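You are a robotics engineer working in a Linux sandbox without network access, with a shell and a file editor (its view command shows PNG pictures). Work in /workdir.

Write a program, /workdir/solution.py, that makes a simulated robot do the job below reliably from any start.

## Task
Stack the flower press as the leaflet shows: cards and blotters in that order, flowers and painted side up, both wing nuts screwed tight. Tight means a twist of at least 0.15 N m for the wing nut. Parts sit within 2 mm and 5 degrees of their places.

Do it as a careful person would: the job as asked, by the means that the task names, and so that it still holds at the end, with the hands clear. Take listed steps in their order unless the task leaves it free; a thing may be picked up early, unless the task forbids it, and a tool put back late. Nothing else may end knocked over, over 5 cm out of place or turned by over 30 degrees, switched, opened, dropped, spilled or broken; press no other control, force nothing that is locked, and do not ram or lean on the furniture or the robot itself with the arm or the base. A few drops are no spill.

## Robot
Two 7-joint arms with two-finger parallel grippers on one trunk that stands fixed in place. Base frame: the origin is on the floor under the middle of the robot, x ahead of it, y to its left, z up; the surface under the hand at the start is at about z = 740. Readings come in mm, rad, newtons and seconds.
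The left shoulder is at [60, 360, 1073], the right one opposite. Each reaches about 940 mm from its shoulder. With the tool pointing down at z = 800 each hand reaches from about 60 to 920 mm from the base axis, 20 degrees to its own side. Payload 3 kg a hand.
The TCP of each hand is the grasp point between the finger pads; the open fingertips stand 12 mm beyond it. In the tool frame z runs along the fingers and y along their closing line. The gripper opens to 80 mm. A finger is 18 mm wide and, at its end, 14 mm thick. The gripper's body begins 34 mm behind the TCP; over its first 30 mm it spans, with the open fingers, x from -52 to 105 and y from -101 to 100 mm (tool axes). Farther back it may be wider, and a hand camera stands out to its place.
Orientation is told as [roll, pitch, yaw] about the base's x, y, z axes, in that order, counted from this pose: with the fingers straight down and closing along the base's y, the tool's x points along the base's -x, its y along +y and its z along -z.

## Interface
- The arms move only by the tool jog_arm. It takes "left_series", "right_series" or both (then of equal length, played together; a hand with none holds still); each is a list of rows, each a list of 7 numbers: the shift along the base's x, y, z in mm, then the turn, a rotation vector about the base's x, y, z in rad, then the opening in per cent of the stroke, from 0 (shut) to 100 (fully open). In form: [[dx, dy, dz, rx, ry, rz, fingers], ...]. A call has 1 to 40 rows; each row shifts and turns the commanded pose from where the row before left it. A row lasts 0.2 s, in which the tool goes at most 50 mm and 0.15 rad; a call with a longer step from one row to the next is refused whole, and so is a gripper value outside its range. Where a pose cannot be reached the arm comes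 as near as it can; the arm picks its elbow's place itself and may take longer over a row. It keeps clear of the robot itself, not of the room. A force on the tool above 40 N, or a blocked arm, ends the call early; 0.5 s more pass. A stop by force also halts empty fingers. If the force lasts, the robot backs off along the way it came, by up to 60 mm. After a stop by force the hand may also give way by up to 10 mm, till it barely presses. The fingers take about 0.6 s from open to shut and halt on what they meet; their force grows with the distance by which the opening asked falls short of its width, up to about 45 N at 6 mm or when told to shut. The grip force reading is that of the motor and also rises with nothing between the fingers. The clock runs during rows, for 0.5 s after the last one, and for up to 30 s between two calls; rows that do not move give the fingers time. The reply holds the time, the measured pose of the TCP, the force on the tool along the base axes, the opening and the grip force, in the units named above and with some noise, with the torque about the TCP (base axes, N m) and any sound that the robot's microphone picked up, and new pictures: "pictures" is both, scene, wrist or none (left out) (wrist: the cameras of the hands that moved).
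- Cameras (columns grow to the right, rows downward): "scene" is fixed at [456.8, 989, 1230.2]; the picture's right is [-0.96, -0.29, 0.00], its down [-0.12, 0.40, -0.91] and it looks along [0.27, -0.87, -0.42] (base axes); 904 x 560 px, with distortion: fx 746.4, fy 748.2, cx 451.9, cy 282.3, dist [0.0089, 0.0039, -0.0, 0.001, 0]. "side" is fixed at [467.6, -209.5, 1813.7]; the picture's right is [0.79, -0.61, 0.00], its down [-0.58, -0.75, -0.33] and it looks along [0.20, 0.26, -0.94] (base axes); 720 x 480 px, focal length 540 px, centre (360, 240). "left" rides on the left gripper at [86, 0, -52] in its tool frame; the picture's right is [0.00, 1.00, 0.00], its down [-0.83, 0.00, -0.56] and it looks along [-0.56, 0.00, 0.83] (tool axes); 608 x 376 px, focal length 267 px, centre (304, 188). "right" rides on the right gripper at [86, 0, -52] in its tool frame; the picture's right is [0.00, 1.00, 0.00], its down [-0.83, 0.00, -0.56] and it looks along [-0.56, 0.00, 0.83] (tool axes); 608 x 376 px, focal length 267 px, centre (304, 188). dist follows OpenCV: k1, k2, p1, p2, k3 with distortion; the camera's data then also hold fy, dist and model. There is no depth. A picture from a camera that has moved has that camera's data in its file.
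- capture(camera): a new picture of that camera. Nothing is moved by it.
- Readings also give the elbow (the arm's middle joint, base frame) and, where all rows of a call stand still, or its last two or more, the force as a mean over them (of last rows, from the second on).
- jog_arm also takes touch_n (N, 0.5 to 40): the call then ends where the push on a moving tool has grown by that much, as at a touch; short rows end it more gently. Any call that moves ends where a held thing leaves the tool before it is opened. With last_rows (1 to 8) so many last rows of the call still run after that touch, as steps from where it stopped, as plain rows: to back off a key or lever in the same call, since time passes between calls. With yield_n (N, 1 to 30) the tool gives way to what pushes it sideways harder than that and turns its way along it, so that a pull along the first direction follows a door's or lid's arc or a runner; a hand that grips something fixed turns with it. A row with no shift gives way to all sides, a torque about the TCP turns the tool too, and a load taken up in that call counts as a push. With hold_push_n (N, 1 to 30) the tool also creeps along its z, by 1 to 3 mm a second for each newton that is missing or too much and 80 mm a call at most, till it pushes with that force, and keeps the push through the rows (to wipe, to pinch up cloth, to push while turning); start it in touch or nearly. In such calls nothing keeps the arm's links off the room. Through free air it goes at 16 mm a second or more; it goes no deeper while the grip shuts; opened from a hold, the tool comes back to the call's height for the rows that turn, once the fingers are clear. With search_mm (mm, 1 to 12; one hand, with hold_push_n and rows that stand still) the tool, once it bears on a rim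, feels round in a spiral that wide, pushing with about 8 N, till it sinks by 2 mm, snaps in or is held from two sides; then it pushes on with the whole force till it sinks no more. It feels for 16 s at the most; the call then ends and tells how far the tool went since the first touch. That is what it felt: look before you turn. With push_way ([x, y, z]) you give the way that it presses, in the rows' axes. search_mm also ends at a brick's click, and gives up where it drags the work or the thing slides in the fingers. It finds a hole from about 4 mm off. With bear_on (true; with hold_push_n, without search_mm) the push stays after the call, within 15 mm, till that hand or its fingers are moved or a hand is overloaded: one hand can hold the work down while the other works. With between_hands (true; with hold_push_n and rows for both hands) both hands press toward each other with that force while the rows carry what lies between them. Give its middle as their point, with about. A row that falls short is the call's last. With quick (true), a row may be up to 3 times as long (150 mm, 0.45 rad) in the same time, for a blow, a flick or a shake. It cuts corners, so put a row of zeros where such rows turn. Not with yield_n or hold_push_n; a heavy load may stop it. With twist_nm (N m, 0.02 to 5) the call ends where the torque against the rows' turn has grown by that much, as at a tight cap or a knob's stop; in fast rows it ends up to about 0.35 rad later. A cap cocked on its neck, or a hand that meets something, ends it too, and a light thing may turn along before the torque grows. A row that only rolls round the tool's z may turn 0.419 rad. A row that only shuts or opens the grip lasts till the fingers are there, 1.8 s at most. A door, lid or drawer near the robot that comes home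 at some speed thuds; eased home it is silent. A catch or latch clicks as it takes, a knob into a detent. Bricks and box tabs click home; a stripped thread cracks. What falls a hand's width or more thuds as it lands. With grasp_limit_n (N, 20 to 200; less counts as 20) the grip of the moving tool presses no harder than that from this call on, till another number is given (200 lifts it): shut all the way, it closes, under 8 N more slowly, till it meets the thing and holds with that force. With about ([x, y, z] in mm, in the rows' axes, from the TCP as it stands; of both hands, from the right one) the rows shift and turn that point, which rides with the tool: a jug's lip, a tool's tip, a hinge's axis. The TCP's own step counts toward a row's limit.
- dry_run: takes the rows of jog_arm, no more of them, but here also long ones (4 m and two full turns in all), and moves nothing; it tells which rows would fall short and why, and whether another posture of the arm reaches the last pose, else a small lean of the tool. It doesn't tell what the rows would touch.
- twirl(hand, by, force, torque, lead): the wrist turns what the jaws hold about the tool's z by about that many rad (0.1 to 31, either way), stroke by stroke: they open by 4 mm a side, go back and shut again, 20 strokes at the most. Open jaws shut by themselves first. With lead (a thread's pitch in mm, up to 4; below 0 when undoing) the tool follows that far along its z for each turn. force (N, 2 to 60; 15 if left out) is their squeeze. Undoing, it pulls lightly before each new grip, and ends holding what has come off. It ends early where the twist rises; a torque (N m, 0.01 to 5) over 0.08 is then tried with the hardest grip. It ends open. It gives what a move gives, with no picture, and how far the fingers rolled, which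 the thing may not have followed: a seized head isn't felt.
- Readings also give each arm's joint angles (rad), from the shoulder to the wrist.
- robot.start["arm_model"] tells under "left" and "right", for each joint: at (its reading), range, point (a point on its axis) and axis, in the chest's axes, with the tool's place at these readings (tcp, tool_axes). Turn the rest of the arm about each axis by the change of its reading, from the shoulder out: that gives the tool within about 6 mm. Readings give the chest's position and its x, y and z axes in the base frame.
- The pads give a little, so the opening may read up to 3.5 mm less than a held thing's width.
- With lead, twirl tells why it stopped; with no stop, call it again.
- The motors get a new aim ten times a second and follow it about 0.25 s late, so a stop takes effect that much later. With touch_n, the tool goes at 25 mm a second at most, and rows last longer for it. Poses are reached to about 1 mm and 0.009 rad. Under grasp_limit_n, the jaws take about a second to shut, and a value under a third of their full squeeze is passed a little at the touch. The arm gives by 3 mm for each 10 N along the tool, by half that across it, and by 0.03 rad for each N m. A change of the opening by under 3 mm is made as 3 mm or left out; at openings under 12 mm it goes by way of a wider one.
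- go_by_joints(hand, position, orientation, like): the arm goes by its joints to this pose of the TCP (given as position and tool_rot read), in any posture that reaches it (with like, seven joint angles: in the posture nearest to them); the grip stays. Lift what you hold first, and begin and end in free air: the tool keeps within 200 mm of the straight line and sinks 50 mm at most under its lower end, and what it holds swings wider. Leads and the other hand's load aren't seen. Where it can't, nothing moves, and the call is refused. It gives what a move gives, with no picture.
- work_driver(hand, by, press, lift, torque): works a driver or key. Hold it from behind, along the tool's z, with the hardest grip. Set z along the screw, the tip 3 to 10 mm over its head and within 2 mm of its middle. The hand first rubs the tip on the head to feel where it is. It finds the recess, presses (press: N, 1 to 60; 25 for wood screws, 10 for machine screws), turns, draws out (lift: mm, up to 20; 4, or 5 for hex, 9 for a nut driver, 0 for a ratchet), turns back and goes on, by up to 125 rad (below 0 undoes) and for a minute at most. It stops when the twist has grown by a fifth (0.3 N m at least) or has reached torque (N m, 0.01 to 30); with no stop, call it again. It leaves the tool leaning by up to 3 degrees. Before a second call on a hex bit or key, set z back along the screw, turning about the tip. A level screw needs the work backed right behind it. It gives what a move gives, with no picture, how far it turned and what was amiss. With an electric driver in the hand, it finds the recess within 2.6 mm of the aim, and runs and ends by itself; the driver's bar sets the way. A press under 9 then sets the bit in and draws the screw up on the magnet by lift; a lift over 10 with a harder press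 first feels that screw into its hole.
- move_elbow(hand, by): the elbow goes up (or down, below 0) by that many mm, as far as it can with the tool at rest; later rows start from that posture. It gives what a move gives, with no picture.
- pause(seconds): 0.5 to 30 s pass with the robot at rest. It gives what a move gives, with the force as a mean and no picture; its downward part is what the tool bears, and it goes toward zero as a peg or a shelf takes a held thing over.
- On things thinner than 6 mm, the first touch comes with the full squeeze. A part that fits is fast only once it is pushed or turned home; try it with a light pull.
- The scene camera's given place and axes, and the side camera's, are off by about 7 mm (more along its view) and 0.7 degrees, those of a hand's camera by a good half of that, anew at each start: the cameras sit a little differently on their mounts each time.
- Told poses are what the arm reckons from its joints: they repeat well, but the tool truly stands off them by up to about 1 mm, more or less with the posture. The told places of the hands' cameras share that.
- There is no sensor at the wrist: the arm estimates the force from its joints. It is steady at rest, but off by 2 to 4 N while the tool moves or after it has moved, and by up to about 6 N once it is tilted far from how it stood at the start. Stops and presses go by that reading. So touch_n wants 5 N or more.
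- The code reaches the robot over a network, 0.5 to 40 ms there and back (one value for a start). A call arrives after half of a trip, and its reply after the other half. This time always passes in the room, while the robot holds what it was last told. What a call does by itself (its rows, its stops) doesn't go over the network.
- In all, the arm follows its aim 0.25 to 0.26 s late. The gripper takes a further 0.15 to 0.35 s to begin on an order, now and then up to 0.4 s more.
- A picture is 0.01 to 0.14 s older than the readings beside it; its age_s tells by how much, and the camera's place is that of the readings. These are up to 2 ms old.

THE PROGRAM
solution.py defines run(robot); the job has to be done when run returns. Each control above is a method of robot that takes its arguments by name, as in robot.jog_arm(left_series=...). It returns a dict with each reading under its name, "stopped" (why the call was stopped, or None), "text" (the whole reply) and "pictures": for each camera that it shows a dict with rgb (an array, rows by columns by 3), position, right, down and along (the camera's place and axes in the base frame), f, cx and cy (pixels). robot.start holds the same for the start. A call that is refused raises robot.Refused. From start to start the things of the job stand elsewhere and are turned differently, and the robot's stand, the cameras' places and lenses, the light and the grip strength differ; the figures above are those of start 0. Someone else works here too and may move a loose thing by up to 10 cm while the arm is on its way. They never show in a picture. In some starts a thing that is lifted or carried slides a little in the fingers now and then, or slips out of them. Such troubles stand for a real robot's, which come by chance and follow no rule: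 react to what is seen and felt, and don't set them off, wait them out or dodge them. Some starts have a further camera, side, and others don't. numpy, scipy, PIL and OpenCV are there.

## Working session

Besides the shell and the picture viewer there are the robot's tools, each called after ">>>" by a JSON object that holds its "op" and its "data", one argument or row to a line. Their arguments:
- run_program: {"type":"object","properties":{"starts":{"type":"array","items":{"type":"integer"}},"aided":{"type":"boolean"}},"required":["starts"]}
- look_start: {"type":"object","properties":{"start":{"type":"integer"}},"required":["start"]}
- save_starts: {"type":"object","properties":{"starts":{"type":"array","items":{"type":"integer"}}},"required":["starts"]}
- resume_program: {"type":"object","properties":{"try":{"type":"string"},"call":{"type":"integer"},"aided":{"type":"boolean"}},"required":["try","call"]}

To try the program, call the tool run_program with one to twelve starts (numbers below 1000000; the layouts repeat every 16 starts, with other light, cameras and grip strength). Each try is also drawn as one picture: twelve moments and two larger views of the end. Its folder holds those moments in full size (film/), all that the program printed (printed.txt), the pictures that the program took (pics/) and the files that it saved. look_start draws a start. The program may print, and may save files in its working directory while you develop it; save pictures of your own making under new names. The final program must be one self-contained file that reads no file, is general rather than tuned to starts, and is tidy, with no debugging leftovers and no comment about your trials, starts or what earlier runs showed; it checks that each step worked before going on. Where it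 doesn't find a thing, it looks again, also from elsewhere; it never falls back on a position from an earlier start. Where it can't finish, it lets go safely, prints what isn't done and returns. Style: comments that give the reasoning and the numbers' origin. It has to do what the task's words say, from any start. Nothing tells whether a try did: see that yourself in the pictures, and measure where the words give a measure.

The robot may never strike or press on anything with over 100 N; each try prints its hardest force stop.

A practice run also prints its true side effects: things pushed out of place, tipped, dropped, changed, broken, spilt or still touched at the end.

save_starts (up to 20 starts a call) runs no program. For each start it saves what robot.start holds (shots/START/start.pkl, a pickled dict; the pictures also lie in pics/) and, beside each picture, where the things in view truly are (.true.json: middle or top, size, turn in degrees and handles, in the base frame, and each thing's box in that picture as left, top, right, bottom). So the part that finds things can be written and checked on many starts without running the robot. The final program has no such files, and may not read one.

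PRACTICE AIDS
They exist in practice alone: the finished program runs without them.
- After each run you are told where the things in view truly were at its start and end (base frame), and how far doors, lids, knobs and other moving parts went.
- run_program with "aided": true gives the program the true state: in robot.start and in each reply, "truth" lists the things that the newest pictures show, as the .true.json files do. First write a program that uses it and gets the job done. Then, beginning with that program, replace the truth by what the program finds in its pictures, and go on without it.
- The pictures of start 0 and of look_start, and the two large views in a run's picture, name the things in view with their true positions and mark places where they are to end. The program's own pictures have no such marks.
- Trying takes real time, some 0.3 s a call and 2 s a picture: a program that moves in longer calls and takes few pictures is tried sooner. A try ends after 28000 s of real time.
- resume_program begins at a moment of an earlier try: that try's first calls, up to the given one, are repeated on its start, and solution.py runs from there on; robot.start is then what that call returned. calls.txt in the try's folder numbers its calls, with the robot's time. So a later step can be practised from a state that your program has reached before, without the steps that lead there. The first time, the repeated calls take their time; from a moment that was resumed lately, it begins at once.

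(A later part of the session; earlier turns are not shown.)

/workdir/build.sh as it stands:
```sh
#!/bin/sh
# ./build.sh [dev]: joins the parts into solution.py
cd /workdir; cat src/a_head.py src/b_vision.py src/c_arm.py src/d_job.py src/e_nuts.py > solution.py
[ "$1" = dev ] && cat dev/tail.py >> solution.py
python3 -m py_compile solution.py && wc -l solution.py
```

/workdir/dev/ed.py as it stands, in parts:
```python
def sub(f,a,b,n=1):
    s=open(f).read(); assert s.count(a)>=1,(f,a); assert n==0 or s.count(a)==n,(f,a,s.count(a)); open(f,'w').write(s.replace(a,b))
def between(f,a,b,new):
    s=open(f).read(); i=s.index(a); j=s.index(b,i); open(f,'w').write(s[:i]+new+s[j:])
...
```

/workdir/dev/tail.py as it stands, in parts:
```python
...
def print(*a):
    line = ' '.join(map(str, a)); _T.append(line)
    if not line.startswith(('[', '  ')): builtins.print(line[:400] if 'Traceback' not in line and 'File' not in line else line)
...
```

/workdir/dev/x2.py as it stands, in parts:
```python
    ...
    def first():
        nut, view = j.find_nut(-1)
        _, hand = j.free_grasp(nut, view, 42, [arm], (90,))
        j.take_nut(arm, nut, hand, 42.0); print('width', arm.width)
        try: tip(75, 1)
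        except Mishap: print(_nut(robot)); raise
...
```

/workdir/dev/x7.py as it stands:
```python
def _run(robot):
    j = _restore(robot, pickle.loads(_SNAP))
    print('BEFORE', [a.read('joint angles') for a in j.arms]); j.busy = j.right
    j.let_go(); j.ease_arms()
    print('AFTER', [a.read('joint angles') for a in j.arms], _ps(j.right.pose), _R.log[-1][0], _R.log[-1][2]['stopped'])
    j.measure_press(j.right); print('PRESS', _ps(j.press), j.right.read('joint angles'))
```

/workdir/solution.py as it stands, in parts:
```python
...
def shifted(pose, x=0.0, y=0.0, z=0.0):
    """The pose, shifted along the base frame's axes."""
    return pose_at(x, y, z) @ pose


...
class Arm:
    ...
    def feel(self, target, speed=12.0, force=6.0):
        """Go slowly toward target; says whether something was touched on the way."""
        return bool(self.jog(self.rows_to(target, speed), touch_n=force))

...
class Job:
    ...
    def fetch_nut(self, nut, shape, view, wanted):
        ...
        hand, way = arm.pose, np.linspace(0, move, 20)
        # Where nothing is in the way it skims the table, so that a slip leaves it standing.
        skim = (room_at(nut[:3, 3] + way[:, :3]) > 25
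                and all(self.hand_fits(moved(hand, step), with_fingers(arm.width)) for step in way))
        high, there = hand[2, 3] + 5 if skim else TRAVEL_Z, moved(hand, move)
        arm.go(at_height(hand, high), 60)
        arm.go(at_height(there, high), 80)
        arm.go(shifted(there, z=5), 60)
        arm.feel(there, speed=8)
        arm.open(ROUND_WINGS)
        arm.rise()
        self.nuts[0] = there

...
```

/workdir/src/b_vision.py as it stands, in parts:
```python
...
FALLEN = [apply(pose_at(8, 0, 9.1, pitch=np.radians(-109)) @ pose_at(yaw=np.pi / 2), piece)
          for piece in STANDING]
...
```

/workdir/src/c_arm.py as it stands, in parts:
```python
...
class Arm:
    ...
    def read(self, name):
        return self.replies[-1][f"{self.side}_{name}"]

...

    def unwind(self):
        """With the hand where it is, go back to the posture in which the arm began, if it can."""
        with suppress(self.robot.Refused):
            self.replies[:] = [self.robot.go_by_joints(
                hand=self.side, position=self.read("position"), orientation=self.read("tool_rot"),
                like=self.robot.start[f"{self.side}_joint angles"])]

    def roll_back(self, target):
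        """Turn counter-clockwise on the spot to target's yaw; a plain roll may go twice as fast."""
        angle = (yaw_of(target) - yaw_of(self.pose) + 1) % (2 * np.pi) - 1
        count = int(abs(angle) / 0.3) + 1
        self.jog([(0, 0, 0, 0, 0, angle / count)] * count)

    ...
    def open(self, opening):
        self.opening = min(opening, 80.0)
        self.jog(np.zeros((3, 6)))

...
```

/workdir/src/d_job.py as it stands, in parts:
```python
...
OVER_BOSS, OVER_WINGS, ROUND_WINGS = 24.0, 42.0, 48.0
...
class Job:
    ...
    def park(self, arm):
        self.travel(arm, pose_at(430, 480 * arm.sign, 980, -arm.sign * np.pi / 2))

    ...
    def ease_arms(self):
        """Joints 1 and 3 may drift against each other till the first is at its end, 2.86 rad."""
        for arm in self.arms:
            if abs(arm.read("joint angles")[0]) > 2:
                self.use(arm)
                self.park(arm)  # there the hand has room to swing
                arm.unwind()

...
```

```bash
cd /workdir && cat dev/mk.py && python3 - <<'E'
exec(open('/workdir/dev/ed.py').read())
between(A,'    def unwind(self):','    def roll_back', '''    def raise_elbow(self):
        """With the hand where it is, bring the elbow up as far as it goes, as it stood at first."""
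        with suppress(self.robot.Refused):
            self.replies[:] = [self.robot.move_elbow(hand=self.side, by=200)]

''')
sub(J,'''        """Joints 1 and 3 may drift against each other till the first is at its end, 2.86 rad."""''','''        """An elbow may sink and wander round till the first joint is at its end, 2.86 rad."""''')
sub(J,'''                self.park(arm)  # there the hand has room to swing
                arm.unwind()''','''                self.park(arm)
                arm.raise_elbow()''')
E
sed -n '/def raise_elbow/,/def roll_back/p' src/c_arm.py; cat dev/ed.py; ls runs/043_start127; python3 - <<'E'
import pickle
S=pickle.load(open('/workdir/runs/043_start127/snaps.pkl','rb'))
print([(i,s['call'],s['what']) for i,s in enumerate(S)])
E
```

```text
# python3 dev/mk.py RUN snap_index experiment.py : solution.py = dev build + the snapshot + the experiment
import pickle,sys,os
os.system('/workdir/build.sh dev')
S=pickle.load(open('/workdir/runs/%s/snaps.pkl'%sys.argv[1],'rb'))[int(sys.argv[2])]
print(S['call'],S['what'])
open('/workdir/solution.py','a').write('\n_SNAP = %r\n'%pickle.dumps(S)+open(sys.argv[3]).read())
    def raise_elbow(self):
        """With the hand where it is, bring the elbow up as far as it goes, as it stood at first."""
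        with suppress(self.robot.Refused):
            self.replies[:] = [self.robot.move_elbow(hand=self.side, by=200)]

    def roll_back(self, target):

def sub(f,a,b,n=1):
    s=open(f).read(); assert s.count(a)>=1,(f,a); assert n==0 or s.count(a)==n,(f,a,s.count(a)); open(f,'w').write(s.replace(a,b))
def between(f,a,b,new):
    s=open(f).read(); i=s.index(a); j=s.index(b,i); open(f,'w').write(s[:i]+new+s[j:])
H,V,A,J,N,T=['/workdir/'+f for f in ('src/a_head.py','src/b_vision.py','src/c_arm.py','src/d_job.py','src/e_nuts.py','dev/tail.py')]
calls.txt
film
film.png
log.pkl
mounts.pkl
pics
printed.txt
snaps.pkl
solution.py
trace.txt
[(0, 31, 'bring the base within reach'), (1, 54, 'lay the card'), (2, 75, 'lay the pansy blotter'), (3, 98, 'lay the card'), (4, 123, 'lay the fern blotter'), (5, 146, 'lay the card'), (6, 167, 'lay the daisy blotter'), (7, 190, 'lay the card'), (8, 212, 'lay the top board'), (9, 232, 'screw a wing nut on'), (10, 394, 'screw a wing nut on')]
```

```bash
cd /workdir && python3 dev/mk.py 043_start127 10 dev/x7.py
```

```text
1839 solution.py
394 screw a wing nut on
```

>>> {"op": "resume_program", "data": {
  "try": "043_start127",
  "call": 396
}}

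```text
start 127: the program ran to its end; ended at 672 s after 6 calls; force stops 0; side effects: none; picture: runs/051_start127/film.png
truly, at the start (base frame, mm): press base middle [749.0, -27.0, 768.0], turned -2.0 degrees; press card middle [507.0, 256.0, 756.0], turned -92.0 degrees; pansy blotter middle [722.0, -259.0, 755.0], turned -80.0 degrees; press card middle [593.0, 254.0, 756.0], turned -91.0 degrees; fern blotter middle [552.0, -285.0, 755.0], turned -80.0 degrees; press card middle [679.0, 253.0, 756.0], turned -90.0 degrees; daisy blotter middle [637.0, -272.0, 755.0], turned -82.0 degrees; press card middle [765.0, 251.0, 756.0], turned -89.0 degrees; top board middle [807.0, -246.0, 759.0], turned -81.0 degrees; wing nut middle [836.0, 126.0, 750.0], turned 58.0 degrees; wing nut middle [581.0, 22.0, 750.0], turned 34.0 degrees; drying rest middle [680.0, -266.0, 747.0], turned -81.0 degrees
truly, at the end (base frame, mm): press base middle [670.0, -57.0, 768.0], turned -3.0 degrees; press card middle [670.0, -57.0, 754.0], turned -3.0 degrees; pansy blotter middle [669.0, -56.0, 757.0], turned 177.0 degrees; press card middle [669.0, -57.0, 761.0], turned -3.0 degrees; fern blotter middle [669.0, -56.0, 764.0], turned 177.0 degrees; press card middle [669.0, -57.0, 768.0], turned -3.0 degrees; daisy blotter middle [670.0, -57.0, 771.0], turned 177.0 degrees; press card middle [670.0, -56.0, 775.0], turned -3.0 degrees; top board middle [669.0, -57.0, 782.0], turned 177.0 degrees; wing nut middle [836.0, 126.0, 750.0], turned 58.0 degrees; wing nut middle [588.0, -53.0, 797.0], turned -163.0 degrees; drying rest middle [680.0, -266.0, 747.0], turned -81.0 degrees; drying rest middle [636.0, 253.0, 747.0], turned -91.0 degrees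; leaflet middle [985.0, 27.0, 873.0], turned -87.0 degrees
BEFORE [[-0.103, -0.36, -0.218, 2.702, -0.11, 0.792, -1.801], [2.784, -1.056, -2.107, 1.663, -1.031, 1.063, 1.073]]
AFTER [[-0.103, -0.36, -0.218, 2.7, -0.11, 0.792, -1.801], [-0.009, -0.363, -0.311, 2.695, -0.155, 0.801, -1.77]] (430.6,-478.8,980.2 y90.3 t0.1) move_elbow None
PRESS (670.5,-57.7,797.0 y177.0 t0.0) [0.494, 0.67, -0.024, 1.733, 0.028, 0.738, 0.501]
END t=672 calls=7
```

```bash
cd /workdir && python3 - <<'E'
exec(open('/workdir/dev/ed.py').read())
sub(N,'''        arm.feel(there, speed=8)
        arm.open(ROUND_WINGS)''','''        arm.feel(shifted(there, z=1 if shape is FALLEN else 0), speed=8)  # the fingertips must not scrape
        arm.open(ROUND_WINGS)''')
E
./build.sh && awk 'length>110' solution.py | wc -l; python3 -m pyflakes solution.py 2>&1 | head; sed -n 300,325p src/d_job.py; cat src/b_vision.py
```

```text
1771 solution.py
0
python3.13: No module named pyflakes
        """Find the press with this arm's own camera, from where it will lay a sheet.

        The arm's own errors are then the same in measuring and in laying.
        """
        top, was = self.stack[-1], at_height(self.press, self.stack_top)
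        for guess in chain([was], self.sightings(arm, top, was, [self.stack_top])):
            # Nobody moves a thing by more than 100 mm.
            pose = self.inspect(arm, top, guess, measure_stack) if apart(guess, was) < 150 else None
            if pose is not None:
                self.press = facing(level(pose, BOLT_TOP), yaw_of(was))
                return
        raise Mishap("the press is not to be seen")

    # ---- taking and putting down boards

    def take_board(self, arm, board, pose, grip):
        grasp = off_the_table(grasp_of(arm, board, pose, grip), board.width + 14)
        if board is BASE:  # high enough for the camera to pass over the bolt
            grasp = level(grasp, TABLE + 18)
        arm.go(shifted(grasp, z=24), 120, within=0.8)
        arm.feel(grasp, speed=20)
        arm.grip(20)  # the lightest grip, so that a card doesn't buckle
        if abs(arm.width - board.width + 0.6) > 3:  # the pads give by 0.6 mm
            raise Mishap(f"the fingers missed the {board.name}")
        pose = arm.handy(pose)
        centred = pose @ pose_at(y=into(pose, arm.pose[:3, 3])[1])  # by the closing jaws
# ------------------------------------------------------------------- pictures

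def sample(image, uv, outside=None):
    """The image's values at the places uv, an array of rows x columns x 2."""
    border = cv2.BORDER_REPLICATE if outside is None else cv2.BORDER_CONSTANT
    return cv2.remap(image, uv.astype(np.float32), None, cv2.INTER_LINEAR,
                     borderMode=border, borderValue=outside or 0)


def fill(mask, uv, value):
    """Paint the convex hull of the points uv, to a sixteenth of a pixel."""
    hull = cv2.convexHull(np.round(np.clip(uv, -2000, 4000) * 16).astype(np.int32))
    cv2.fillConvexPoly(mask, hull, value, shift=4)


class View:
    """A hand camera's picture, with the hand's pose when it was taken."""

    def __init__(self, arm, picture):
        self.arm, self.hand, self.opening = arm, arm.pose, arm.width
        self.focal = picture["f"]
        self.centre = np.array([picture["cx"], picture["cy"]]) - 0.5  # in pixel indices
        self.rgb = cv2.GaussianBlur(picture["rgb"].astype(np.float32), (0, 0), 0.7)

    @property
    def eye(self):
        return self.hand @ self.arm.mount

    def project(self, points, eye=None):
        seen = into(self.eye if eye is None else eye, points)
        return seen[..., :2] / np.maximum(seen[..., 2:], 1.0) * self.focal + self.centre

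    def unproject(self, uv, z):
        """The point at height z that is seen at uv."""
        ray = self.eye[:3, :3] @ np.r_[(np.asarray(uv) - self.centre) / self.focal, 1.0]
        return self.eye[:3, 3] + ray * (z - self.eye[2, 3]) / min(ray[2], -1e-3)

    @cached_property
    def clear(self):
        """1 where the picture shows the room, 0 on the fingers and at its rim."""
        mask = np.zeros(self.rgb.shape[:2], np.uint8)
        mask[2:-2, 2:-2] = 1
        half = self.opening / 2
        finger = np.r_[box((-12, 12), (half - 1, half + 18), (-14, 14)),
                       box((-14, 14), (half + 8, half + 32), (30,))]
        for side in (1, -1):
            fill(mask, self.project(apply(self.hand, finger * (1, side, 1))), 0)
        return mask.astype(np.float32)

    @cached_property
    def tone(self):
        """Each pixel's log(R/G), log(G/B) and log(G), less the table's."""
        red, green, blue = np.moveaxis(np.log(self.rgb + 4), 2, 0)
        tone = np.dstack([red - green, green - blue, green])
        pixels = tone[::4, ::4][self.clear[::4, ::4] > 0]
        pixels = pixels[pixels[:, 2] > np.percentile(pixels[:, 2], 25)]
        # The table is the commonest hue near a warm white: a mean shift finds it.
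        white = np.array([0.04, 0.12])
        for spread in (0.10, 0.07, 0.05, 0.04, 0.04, 0.04):
            weight = np.exp(-0.5 * ((pixels[:, :2] - white) ** 2).sum(1) / spread ** 2) + 1e-12
            white = weight @ pixels[:, :2] / weight.sum()
        bright = np.percentile(pixels[weight > 0.3 * weight.max(), 2], 75)
        return tone - np.float32([*white, bright])

    def likeness(self, colour):
        """From 0 to 1, how well each pixel has that colour."""
        low, high = np.float32(COLOURS[colour]).T
        inside = np.minimum(self.tone - low, high - self.tone) / np.float32([0.05, 0.06, 0.15])
        return np.clip(inside.min(2) + 0.5, 0, 1)

    def edges(self, points, tangents, reach):
        """Look up to reach pixels to either side of an outline for its edge.

        Gives where the edge is seen, the outline's normal there, and whether
        an edge was seen at all.  Of two edges the nearer one is favoured.
        """
        uv = self.project(points)
        along = self.project(points + 0.1 * tangents) - uv
        along /= np.linalg.norm(along, axis=1, keepdims=True) + 1e-9
        normal = along[:, ::-1] * (1, -1)
        steps = np.arange(-reach - 1, reach + 1.01, 0.5)
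        lines = uv[:, None] + normal[:, None] * steps[:, None]
        profile = sum(sample(self.rgb, lines + k * along[:, None]) for k in (-1, 0, 1)) / 3
        slope = np.linalg.norm(profile[:, 2:] - profile[:, :-2], axis=2)
        steps = steps[1:-1]
        best = (slope * np.exp(-0.5 * (steps / reach) ** 2)).argmax(1).clip(1, len(steps) - 2)
        before, peak, after = (slope[np.arange(len(uv)), best + k] for k in (-1, 0, 1))
        vertex = (before - after) / np.minimum(before - 2 * peak + after, -1e-3)
        found = uv + normal * (steps[best] + 0.25 * vertex.clip(-2, 2))[:, None]
        return found, normal, peak > 4  # the grain alone gives slopes of 1 to 3

    def shows(self, points):
        return sample(self.clear, self.project(points)[None], outside=0.0)[0] > 0.99


class Plan:
    """A rectangle of a level plane, seen from above as rows (x) and columns (y)."""

    def __init__(self, x, y, half_x, half_y, cell):
        self.cell, self.corner = cell, np.array([x - half_x, y - half_y])
        steps = [np.arange(0, 2 * half + cell, cell) for half in (half_x, half_y)]
        self.xy = np.stack(np.meshgrid(*steps, indexing="ij"), 2) + self.corner

    def of(self, view, image, z, unseen):
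        """What the image shows at height z; the value unseen where it shows nothing."""
        uv = view.project(np.dstack([self.xy, np.full(self.xy.shape[:2], z)]))
        seen = sample(view.clear, uv, outside=0.0)
        return sample(image, uv) * seen + np.float32(unseen) * (1 - seen)

    def index(self, points):
        """Column and row of points of the base frame."""
        return ((points[..., :2] - self.corner) / self.cell)[..., ::-1]

    def match(self, image, pattern, size, yaws, least):
        """Places (score, x, y, yaw), best first, where the image is like the pattern.

        pattern(u, v) gives where the colour should be and where it shouldn't;
        the score is the colour's share in the first less that in the second.
        """
        steps = np.arange(-(size // self.cell), size // self.cell + 1) * self.cell
        x, y = np.meshgrid(steps, steps, indexing="ij")
        best, turn = np.full(image.shape, -1.0, np.float32), np.zeros(image.shape)
        for yaw in yaws:
            on, off = pattern(x * np.cos(yaw) + y * np.sin(yaw), y * np.cos(yaw) - x * np.sin(yaw))
            score = cv2.filter2D(image, -1, np.float32(on / on.sum() - off / off.sum()))
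            turn[score > best] = yaw
            best = np.maximum(best, score)
        peaks = (best >= cv2.dilate(best, np.ones((21, 21)))) & (best > least)
        return sorted(((best[i, j], *self.xy[i, j], turn[i, j]) for i, j in np.argwhere(peaks)),
                      reverse=True)


def whole_table():
    """All that the hands can reach, and the leaflet behind it."""
    return Plan(700, 160, 360, 600, 3.0)


def around(pose):
    return Plan(*pose[:2, 3], 160, 160, 2.0)


# ------------------------------------------------------- finding things by colour

def spot_boards(view, board, z, plan, yaws=np.radians(np.arange(0, 180, 3))):
    """(score, pose), best first, of rectangles of the board's size and colour.

    Only a band on either side of the rim counts, so the flowers don't.
    """
    def rim(u, v):
        out = np.maximum(abs(u) - board.length / 2, abs(v) - board.width / 2)
        return (-9 < out) & (out < -1), (2 < out) & (out < 8)

    image = plan.of(view, view.likeness(board.colour), z, unseen=0.4)
    return [(score, pose_at(x, y, z, yaw))
            for score, x, y, yaw in plan.match(image, rim, 116, yaws, least=0.4)]


def spot_leaflet(view, top_boards):
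    """The middle of the leaflet's lower edge, x pointing into it; None if it isn't seen."""
    def drawings(u, v):
        out = np.min([np.hypot((u - back) / 18, (v - left) / 34) for back, left in DRAWINGS], axis=0)
        return np.exp(-out ** 2), (abs(u - 35) < 55) & (abs(v) < 205) & (out > 1.8)

    green = view.likeness("green")
    for pose in top_boards:  # as green as its drawings
        fill(green, view.project(apply(pose, box((-120, 120), (-48, 48), (0,)))), 0)
    plan, z = Plan(930, 160, 270, 600, 3.0), TABLE + DRAWINGS_HEIGHT
    # From afar the drawings' red flowers blur into their green, but stay as dark.
    dark = np.float32(np.interp(view.tone[..., 2], (-0.6, -0.25), (1, 0)))
    near_green = cv2.dilate(plan.of(view, green, z, unseen=0.0), np.ones((17, 17)))
    image = plan.of(view, dark, z, unseen=0.0) * near_green
    for _, x, y, yaw in plan.match(image, drawings, 225, np.radians(np.arange(-26, 27)), least=0.5):
        return pose_at(x, y, TABLE, yaw)
    return None


def spot_nuts(view, z=TABLE):
    """(score, pose), best first, of brass spots as big as a nut at height z.

    Wood in the shade comes up to a yellowness of 1.1 or so; the nuts have 1.25
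    to 2.2.  In a lamp's glare they are as pale as wood; such a spot must be
    wholly in view, lest it be the end of a rail.
    """
    found, inner = [], cv2.erode(view.clear, np.ones((5, 5))) > 0
    for colour in ("brass", "glare"):
        count, labels, stats, middles = cv2.connectedComponentsWithStats(
            np.uint8(view.likeness(colour) * view.clear > 0.5))
        for k in range(1, count):
            point = view.unproject(middles[k], z + 9)
            scale = into(view.eye, point)[2] / view.focal  # mm per pixel
            area, span = stats[k, cv2.CC_STAT_AREA] * scale ** 2, stats[k, 2:4].max() * scale
            if 90 < area < 800 and span < 60:  # a nut's outline holds 250 to 450 mm2
                yellow, whole = view.tone[labels == k, 1], inner[labels == k].all()
                if yellow.mean() > 1.15 or (colour == "glare" and yellow.max() > 0.7 and whole):
                    found.append((yellow.mean(), pose_at(*point[:2], z)))
    return sorted(found, key=lambda spot: -spot[0])


# ------------------------------------------------- measuring things by outline

# How far a guess may be off, in a part's x, y, z, yaw, pitch and roll.
LYING = np.array([4, 4, 1.0, 0.04, 0.004, 0.004])    # level, at a known height
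ANYHOW = np.array([6, 6, 8.0, 0.06, 0.08, 0.04])     # after a fall
IN_HAND = np.array([4, 0.6, 3.0, 0.01, 0.06, 0.01])  # the jaws leave only x, z and pitch free


def board_outline(board):
    """The edges of a board's top face, as rows of (point, tangent) for an eye in its axes.

    A side face that shows beside an edge would bias it, so such edges are
    left out, unless the face looks narrower than slack.
    """
    half_x, half_y = board.length / 2, board.width / 2
    z = -0.7 if board.thick > 5 else 0.0  # the wooden boards' edges are eased

    def outline(eye, slack=0.0):
        rows, slant = [], eye[2] / board.thick
        for side in (1, -1):
            if eye[1] * side < half_y + 4 + slack * slant:
                rows += [(x, side * half_y, z, 1, 0, 0) for x in np.linspace(-90, 90, 30)]
            if eye[0] * side < half_x + 4 + slack * slant:
                rows += [(side * half_x, y, z, 0, 1, 0) for y in np.linspace(-22, 22, 12)]
            for x, y, _ in () if board is BASE else circle(1.0, 0.0):
                hole = np.array([side * BOLT_X, 0.0])
                if (hole - eye[:2]) @ (x, y) < (0.15 + slack) * slant:
                    rows.append((hole[0] + HOLE_R * x, HOLE_R * y, 0, -y, x, 0))
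        return np.array(rows, float)
    return outline


def bolt_outline(shaft):
    """A bolt's outline from its tip down by shaft mm, with the flat inside its chamfer."""
    def outline(eye):
        away = np.arctan2(-eye[1], -eye[0])
        rows = []
        if np.hypot(*eye[:2]) < eye[2]:  # seen from the side, the flat is too thin to tell
            rows += [(1.95 * x, 1.95 * y, 0, -y, x, 0) for x, y, _ in circle(1.0, 0.0)]
        radius = BOLT_R - 0.15  # the thread's valleys make it look that much thinner
        for angle in away + np.linspace(-1.4, 1.4, 13):
            x, y = np.cos(angle), np.sin(angle)
            rows.append((radius * x, radius * y, -1, -y, x, 0))
        for angle in (away - np.pi / 2, away + np.pi / 2):
            rows += [(radius * np.cos(angle), radius * np.sin(angle), -z, 0, 0, 1)
                     for z in np.linspace(2, shaft, 8)]
        return np.array(rows, float)
    return outline


def trace(view, outline, pose, reach):
    """The outline's points in view, where their edges are seen, and how many are in view."""
    # A rough search takes all the edges that it can get, lest it mistake one rim of a hole for the other.
    rows = outline(into(pose, view.eye[:3, 3]), slack=max(reach - 4, 0) / 3)
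    rows = rows[view.shows(apply(pose, rows[:, :3]))]
    if len(rows) < 8:
        return np.empty((0, 3)), np.empty((0, 2)), np.empty((0, 2)), 1
    found, normal, seen = view.edges(apply(pose, rows[:, :3]), rows[:, 3:] @ pose[:3, :3].T, reach)
    return rows[seen, :3], found[seen], normal[seen], len(rows)


def misfit(view, traced, pose, eye=None):
    """How many pixels each traced edge lies off the outline at this pose."""
    points, found, normal, _ = traced
    return ((view.project(apply(pose, points), eye) - found) * normal).sum(1)


def quality_of(view, outline, pose):
    """The share of the outline that has an edge within a pixel or so.

    It is over 0.8 for a true pose and mostly under 0.5 for a false one.
    """
    traced = trace(view, outline, pose, 1.5)
    return (abs(misfit(view, traced, pose)) < 1.1).sum() / traced[3]


def fit_outline(view, outline, guess, spread, reaches=(10, 6, 4, 2.5, 2)):
    """The pose near guess that puts the outline on the picture's edges, and its quality.

    spread tells how far the guess may be off in its x, y, z, yaw, pitch and roll.
    """
    step = np.zeros(6)
    for reach in reaches:
        traced = trace(view, outline, guess @ pose_at(*step * spread), reach)
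        step = least_squares(
            lambda s: np.r_[misfit(view, traced, guess @ pose_at(*s * spread)), 0.5 * s],
            step, loss="soft_l1", f_scale=max(0.4, reach / 6), max_nfev=20).x
    pose = guess @ pose_at(*step * spread)
    return pose, quality_of(view, outline, pose)


def scan(view, parts, guess, reach_x, reach_y, reach_yaw=0.0, weigh=np.sqrt):
    """Try all level poses within reach of guess; gives the one with the sharpest outline.

    parts are (outline, its place on the thing).  Unlike a fit, this isn't
    led astray by a stronger edge close beside the true one.
    """
    rows = np.concatenate([outline(into(guess, view.eye[:3, 3]) - place) + np.r_[place, 0, 0, 0]
                           for outline, place in parts])
    moves = box(*(np.linspace(-reach, reach, 2 * round(reach / step) + 1)
                  for reach, step in ((reach_x, 0.15), (reach_y, 0.15), (reach_yaw, 0.002))))
    # The turns are small enough to be taken as shifts.
    points = rows[:, :3] + moves[:, None] * (1, 1, 0) + moves[:, None, 2:] * np.cross((0, 0, 1), rows[:, :3])
    uv = view.project(apply(guess, points))
    along = view.project(apply(guess, points + 0.1 * rows[:, 3:])) - uv
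    normal = along[..., ::-1] * (1, -1) / (np.linalg.norm(along, axis=2, keepdims=True) + 1e-9)
    slope = np.linalg.norm(sample(view.rgb, uv + normal) - sample(view.rgb, uv - normal), axis=2)
    x, y, yaw = moves[(weigh(slope) * view.shows(apply(guess, rows[:, :3]))).sum(1).argmax()]
    return guess @ pose_at(x, y, yaw=yaw)


def scan_bolt(view, guess, shaft, reach_x, reach_y):
    """A bolt's tip.  Strong edges count little more than plain ones, or the hole's black gap would win."""
    return scan(view, [(bolt_outline(shaft), np.zeros(3))], guess, reach_x, reach_y,
                weigh=lambda slope: slope / (slope + 9))[:3, 3]


def redness(view, pose):
    """How red a wooden rectangle is for its yellowness: 0.08 for the base, 0.15 for a card."""
    points = apply(pose, box(np.linspace(-65, 65, 14), np.linspace(-18, 18, 7), (0,)))
    red, yellow, _ = np.median(sample(view.tone, view.project(points)[None])[0], axis=0)
    return red - yellow / 4


def has_colour(view, board, pose):
    """Whether the board's border, which is free of flowers, has its colour at this pose."""
    border = apply(pose, box(np.linspace(-90, 90, 19), (4 - board.width / 2, board.width / 2 - 4), (0,)))
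    border = border[view.shows(border)]
    if board.colour == "wood" and (redness(view, pose) > 0.115) != (board is CARD):
        return False
    return len(border) > 10 and sample(view.likeness(board.colour), view.project(border)[None]).mean() > 0.3


def starts_near(view, board, guess):
    """Rough poses from which to measure a board that is within 45 mm of guess."""
    spots = spot_boards(view, board, guess[2, 3], around(guess),
                        yaw_of(guess) + np.radians(np.arange(-16, 17, 2)))
    return [pose for _, pose in spots if apart(pose, guess) < 45][:2] + [guess]


def measure_board(view, board, guess):
    """The pose of a board that lies within 45 mm of guess, or None."""
    def fits(z, spread, reaches):
        found = [fit_outline(view, board_outline(board), start, spread, reaches)
                 for start in starts_near(view, board, at_height(guess, z))]
        return [fit for fit in found if has_colour(view, board, fit[0])]

    found = fits(guess[2, 3], LYING, (8, 5, 3, 2, 2))
    if all(quality < 0.85 for _, quality in found):  # perhaps it lies higher, lower or aslant
        for z in TABLE + np.array([5, 20, 35, 50, 62]):
            found += [(pose, quality - 0.05) for pose, quality in fits(z, ANYHOW, (24, 16, 10, 6, 4, 2.5, 2))]
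    pose, quality = max(found, key=lambda fit: fit[1], default=(None, 0.0))
    return pose if quality > 0.72 else None


def measure_held(view, board, held):
    """A board's pose in the hand, from its long edges and the hole under the camera; or None."""
    outline, best, least = board_outline(board), None, 0.72
    for x, z in ((0, 0), (0, -4), (5, -2), (-5, -2), (10, -4), (-10, -4), (0, 4)):  # it may have slid
        # The stack's edges run close beside the board's, so at first it is kept between the jaws.
        pose, _ = fit_outline(view, outline, view.hand @ held @ pose_at(x, z=z), IN_HAND * (1, 0, 1, 0, 1, 0),
                              (22, 14, 8, 4))
        pose, quality = fit_outline(view, outline, pose, IN_HAND, (3, 2, 2))
        if quality > least:
            best, least = np.linalg.inv(view.hand) @ pose, quality
        if quality > 0.92:
            break
    return best


def measure_stack(view, board, guess):
    """The pose midway between the bolts, or None if the press isn't within 45 mm of guess.

    guess is the pose of the board that should lie on top; the camera is over
    the bolt at its -x end.
    """
    top, rise = board_outline(board), BOLT_TOP - guess[2, 3]
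    shaft = min(rise - 2, 25)
    parts = [(top, np.zeros(3))]
    if rise > 40:  # the base's rim shows round the first card, and more plainly
        parts.append((board_outline(BASE), np.array([0, 0, TABLE + BASE.thick - guess[2, 3]])))
    bolt = (bolt_outline(shaft), np.array([-BOLT_X, 0, rise]))
    poses = [scan(view, parts + [bolt], scan(view, parts, start, 0, 4, 0.03), 8, 0)
             for start in starts_near(view, board, guess)]
    pose = max(poses, key=lambda pose: quality_of(view, top, pose))
    pose = scan(view, parts, pose, 0, 0.6, 0.006)
    holes = [at_height(pose, BOLT_TOP) @ pose_at(end * BOLT_X) for end in (-1, 1)]
    near, far = scan_bolt(view, holes[0], shaft, 1.2, 1.2), holes[1][:3, 3]
    # A card on its rest looks just like one on the press, but for the bolt's grey tip.
    tip = sample(view.likeness(board.colour), view.project(near + circle(1.5, 0.0))[None]).mean()
    if quality_of(view, top, pose) < 0.6 or tip > 0.5 or not has_colour(view, board, pose):
        return None
    if board is not BASE:  # seen from the side, the far bolt tells about as much as its hole
        far = (far + scan_bolt(view, holes[1], shaft, 0.0, 1.2)) / 2
    return pose_at(*near[:2], guess[2, 3], np.arctan2(*(far - near)[1::-1])) @ pose_at(BOLT_X)


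# A nut as convex pieces: flange, boss and wings.  On its side it rests on the
# flange and the wing tips, 109 degrees over; its pose then has the wings toward -x.
STANDING = [np.r_[circle(8.8, 0.0), circle(8.8, 2.5)], np.r_[circle(5.9, 2.0), circle(5.9, 11.0)]]
STANDING += [np.array([(side * r, y, z) for r, z in WING for y in (-1.5, 1.5)]) for side in (1, -1)]
FALLEN = [apply(pose_at(8, 0, 9.1, pitch=np.radians(-109)) @ pose_at(yaw=np.pi / 2), piece)
          for piece in STANDING]
ALL_ROUND = np.radians(np.arange(0, 360, 15))


def fit_nut(view, shape, guess, yaws=(0.0,)):
    """The pose near guess, turned by about one of yaws, whose silhouette covers the brass best.

    Also gives the overlap of the two over their union: about 0.8 for a true
    fit, and from afar 0.6 for a fallen nut.
    """
    middle = apply(guess, (0, 0, 9))
    half = int(34 * view.focal / max(into(view.eye, middle)[2], 60))
    corner = np.round(view.project(middle)) - half
    window = np.dstack(np.meshgrid(*[np.arange(2 * half)] * 2)) + corner
    seen = sample(view.clear, window, outside=0.0)
    # Brass is redder than all but wood, and mostly yellower than that.  Where it
    # shines it is paler, but unlike a shadow it is at least as bright as the table.
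    red, yellow, bright = np.moveaxis(sample(view.tone, window), 2, 0)
    bright = bright - max(np.percentile(bright, 75), -0.1)
    pale = np.interp(red, (0.07, 0.12, 0.2, 0.3), (0, 1, 1, 0))
    brass = np.max([np.interp(red, (0.08, 0.22, 0.8, 1.1), (0, 1, 1, 0)),
                    pale * np.interp(bright, (-0.3, -0.15), (0, 1)),
                    np.interp(bright, (0.08, 0.18), (0, 1))], axis=0)
    brass *= np.interp(yellow, (0.9, 1.4), (0.8, 1)) * seen

    def overlap(pose):
        mask = np.zeros((6 * half, 6 * half), np.uint8)  # drawn three times as fine
        for piece in shape:
            fill(mask, (view.project(apply(pose, piece)) - corner) * 3 + 1, 255)
        drawn = cv2.resize(mask, seen.shape, interpolation=cv2.INTER_AREA) / 255 * seen
        near = cv2.dilate(drawn, np.ones((half // 8 * 2 + 1,) * 2))  # within 4 mm
        return np.minimum(drawn, brass).sum() / (np.maximum(drawn, brass * near).sum() + 1e-6)

    # A drawn silhouette changes in jumps, so small steps serve better than slopes.
    def polish(pose):
        best = overlap(pose)
        for size in (2.5, 1.2, 0.6, 0.3, 0.15):
            for _ in range(6):
                before = best
                for x, y, yaw in np.r_[np.eye(3), -np.eye(3)] * size:
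                    probe = pose @ pose_at(x, y, yaw=yaw / 12)
                    score = overlap(probe)
                    if score > best:
                        pose, best = probe, score
                if best == before:
                    break
        return pose, best

    starts = sorted((guess @ pose_at(yaw=yaw) for yaw in yaws), key=overlap)
    return max(map(polish, starts[-len(starts) // 4:]), key=lambda fit: fit[1])


def measure_nut(view, guess):
    """The pose and the shape of a loose nut near guess, and the overlap.

    Seen with its wings across, a standing nut looks nearly like a fallen one,
    which must therefore fit better by a margin.
    """
    standing, overlap = fit_nut(view, STANDING, guess, ALL_ROUND[:12])
    fallen, other = fit_nut(view, FALLEN, guess, ALL_ROUND)
    return (fallen, FALLEN, other) if other > overlap + 0.02 else (standing, STANDING, overlap)


def calibrate(arm, views, board, poses):
    """Correct the camera's mount so that all views show the board in one place.

    poses are the board's as fitted in each view alone.  The board is known to
    lie level on the rails, which fixes the camera's height.  Says whether the
    edges and the holes then fit in every view.
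    """
    outline, told = board_outline(board), arm.mount
    guess = level(poses[0], RAILS + board.thick)
    # The mount may be 4 mm and 0.01 rad off, more along its view; the board anywhere.
    spread = np.array([4, 4, 6, 0.01, 0.01, 0.01, 50, 50, 0.1, 0.5, 0.001, 0.001])
    step = np.zeros(12)

    def unpack(s):
        return told @ pose_at(*(s * spread)[:6]), guess @ pose_at(*(s * spread)[6:])

    def misfits(s):
        mount, pose = unpack(s)
        return np.concatenate([misfit(view, traced, pose, view.hand @ mount)
                               for view, traced in zip(views, traces)] + [0.3 * s])

    for reach in (3, 10, 6, 3, 2):
        traces = [trace(view, outline, pose, reach) for view, pose in zip(views, poses)]
        step = least_squares(misfits, step, loss="soft_l1", f_scale=max(0.4, reach / 8)).x
        arm.mount, pose = unpack(step)
        poses = [pose] * len(views)

    def holes(eye, slack):
        return np.array([row for row in outline(eye, slack) if abs(row[1]) < 5 and abs(row[0]) < 90])

    return all(quality_of(view, outline, pose) > 0.8 and quality_of(view, holes, pose) > 0.6
               for view in views)
```

```bash
cd /workdir && cp solution.py dev/solution_052.py && md5sum solution.py && tail -20 solution.py | head -5 && python3 -c "
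import random
random.seed(52)
for b in range(3):
    s=[random.randrange(200,62000)*16+k for k in range(16)]; random.shuffle(s); print(s,[x%16 for x in s])"; cat summ.py | head -40
```

```text
91ab91172100f8af7eb5768f1fb69c3d  solution.py

    def leave(self):
        """Let go of whatever is held and draw the hand back, high over the table's near edge."""
        if self.busy is not None:
            self.let_go()
[925970, 764099, 540676, 840734, 429817, 60369, 150284, 170077, 899862, 392248, 967099, 284544, 38906, 990663, 436255, 510565] [2, 3, 4, 14, 9, 1, 12, 13, 6, 8, 11, 0, 10, 7, 15, 5]
[399789, 515491, 819140, 658641, 38505, 245024, 131991, 98702, 607039, 439414, 652043, 290882, 902296, 526533, 945338, 941900] [13, 3, 4, 1, 9, 0, 7, 14, 15, 6, 11, 2, 8, 5, 10, 12]
[33030, 217481, 855040, 7688, 143455, 214871, 689882, 450580, 753603, 482078, 508493, 691650, 558556, 593089, 758955, 631125] [6, 9, 0, 8, 15, 7, 10, 4, 3, 14, 13, 2, 12, 1, 11, 5]
import json,pickle,glob,sys
for s in range(16):
    d=pickle.load(open(f'shots/{s}/start.pkl','rb'))
    print('==',s,list(d['pictures']),d['left_position'],d['right_position'],d['left_tool_rot'],d['right_tool_rot'],d['chest position'], d['pictures']['scene']['position'])
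    th={}
    for f in glob.glob(f'shots/{s}/pics/*.true.json'):
        for t in json.load(open(f))['things']:
            th[(t['name'],tuple(t['centre']))]=t
    for k in sorted(th):
        t=th[k]; print('   ',t['name'],t['centre'],t['size'],t['yaw'],t['tilt'],t['foot_top_z'],{a:b for a,b in t.items() if a not in('name','centre','size','yaw','tilt','foot_top_z','box')} or '')
```

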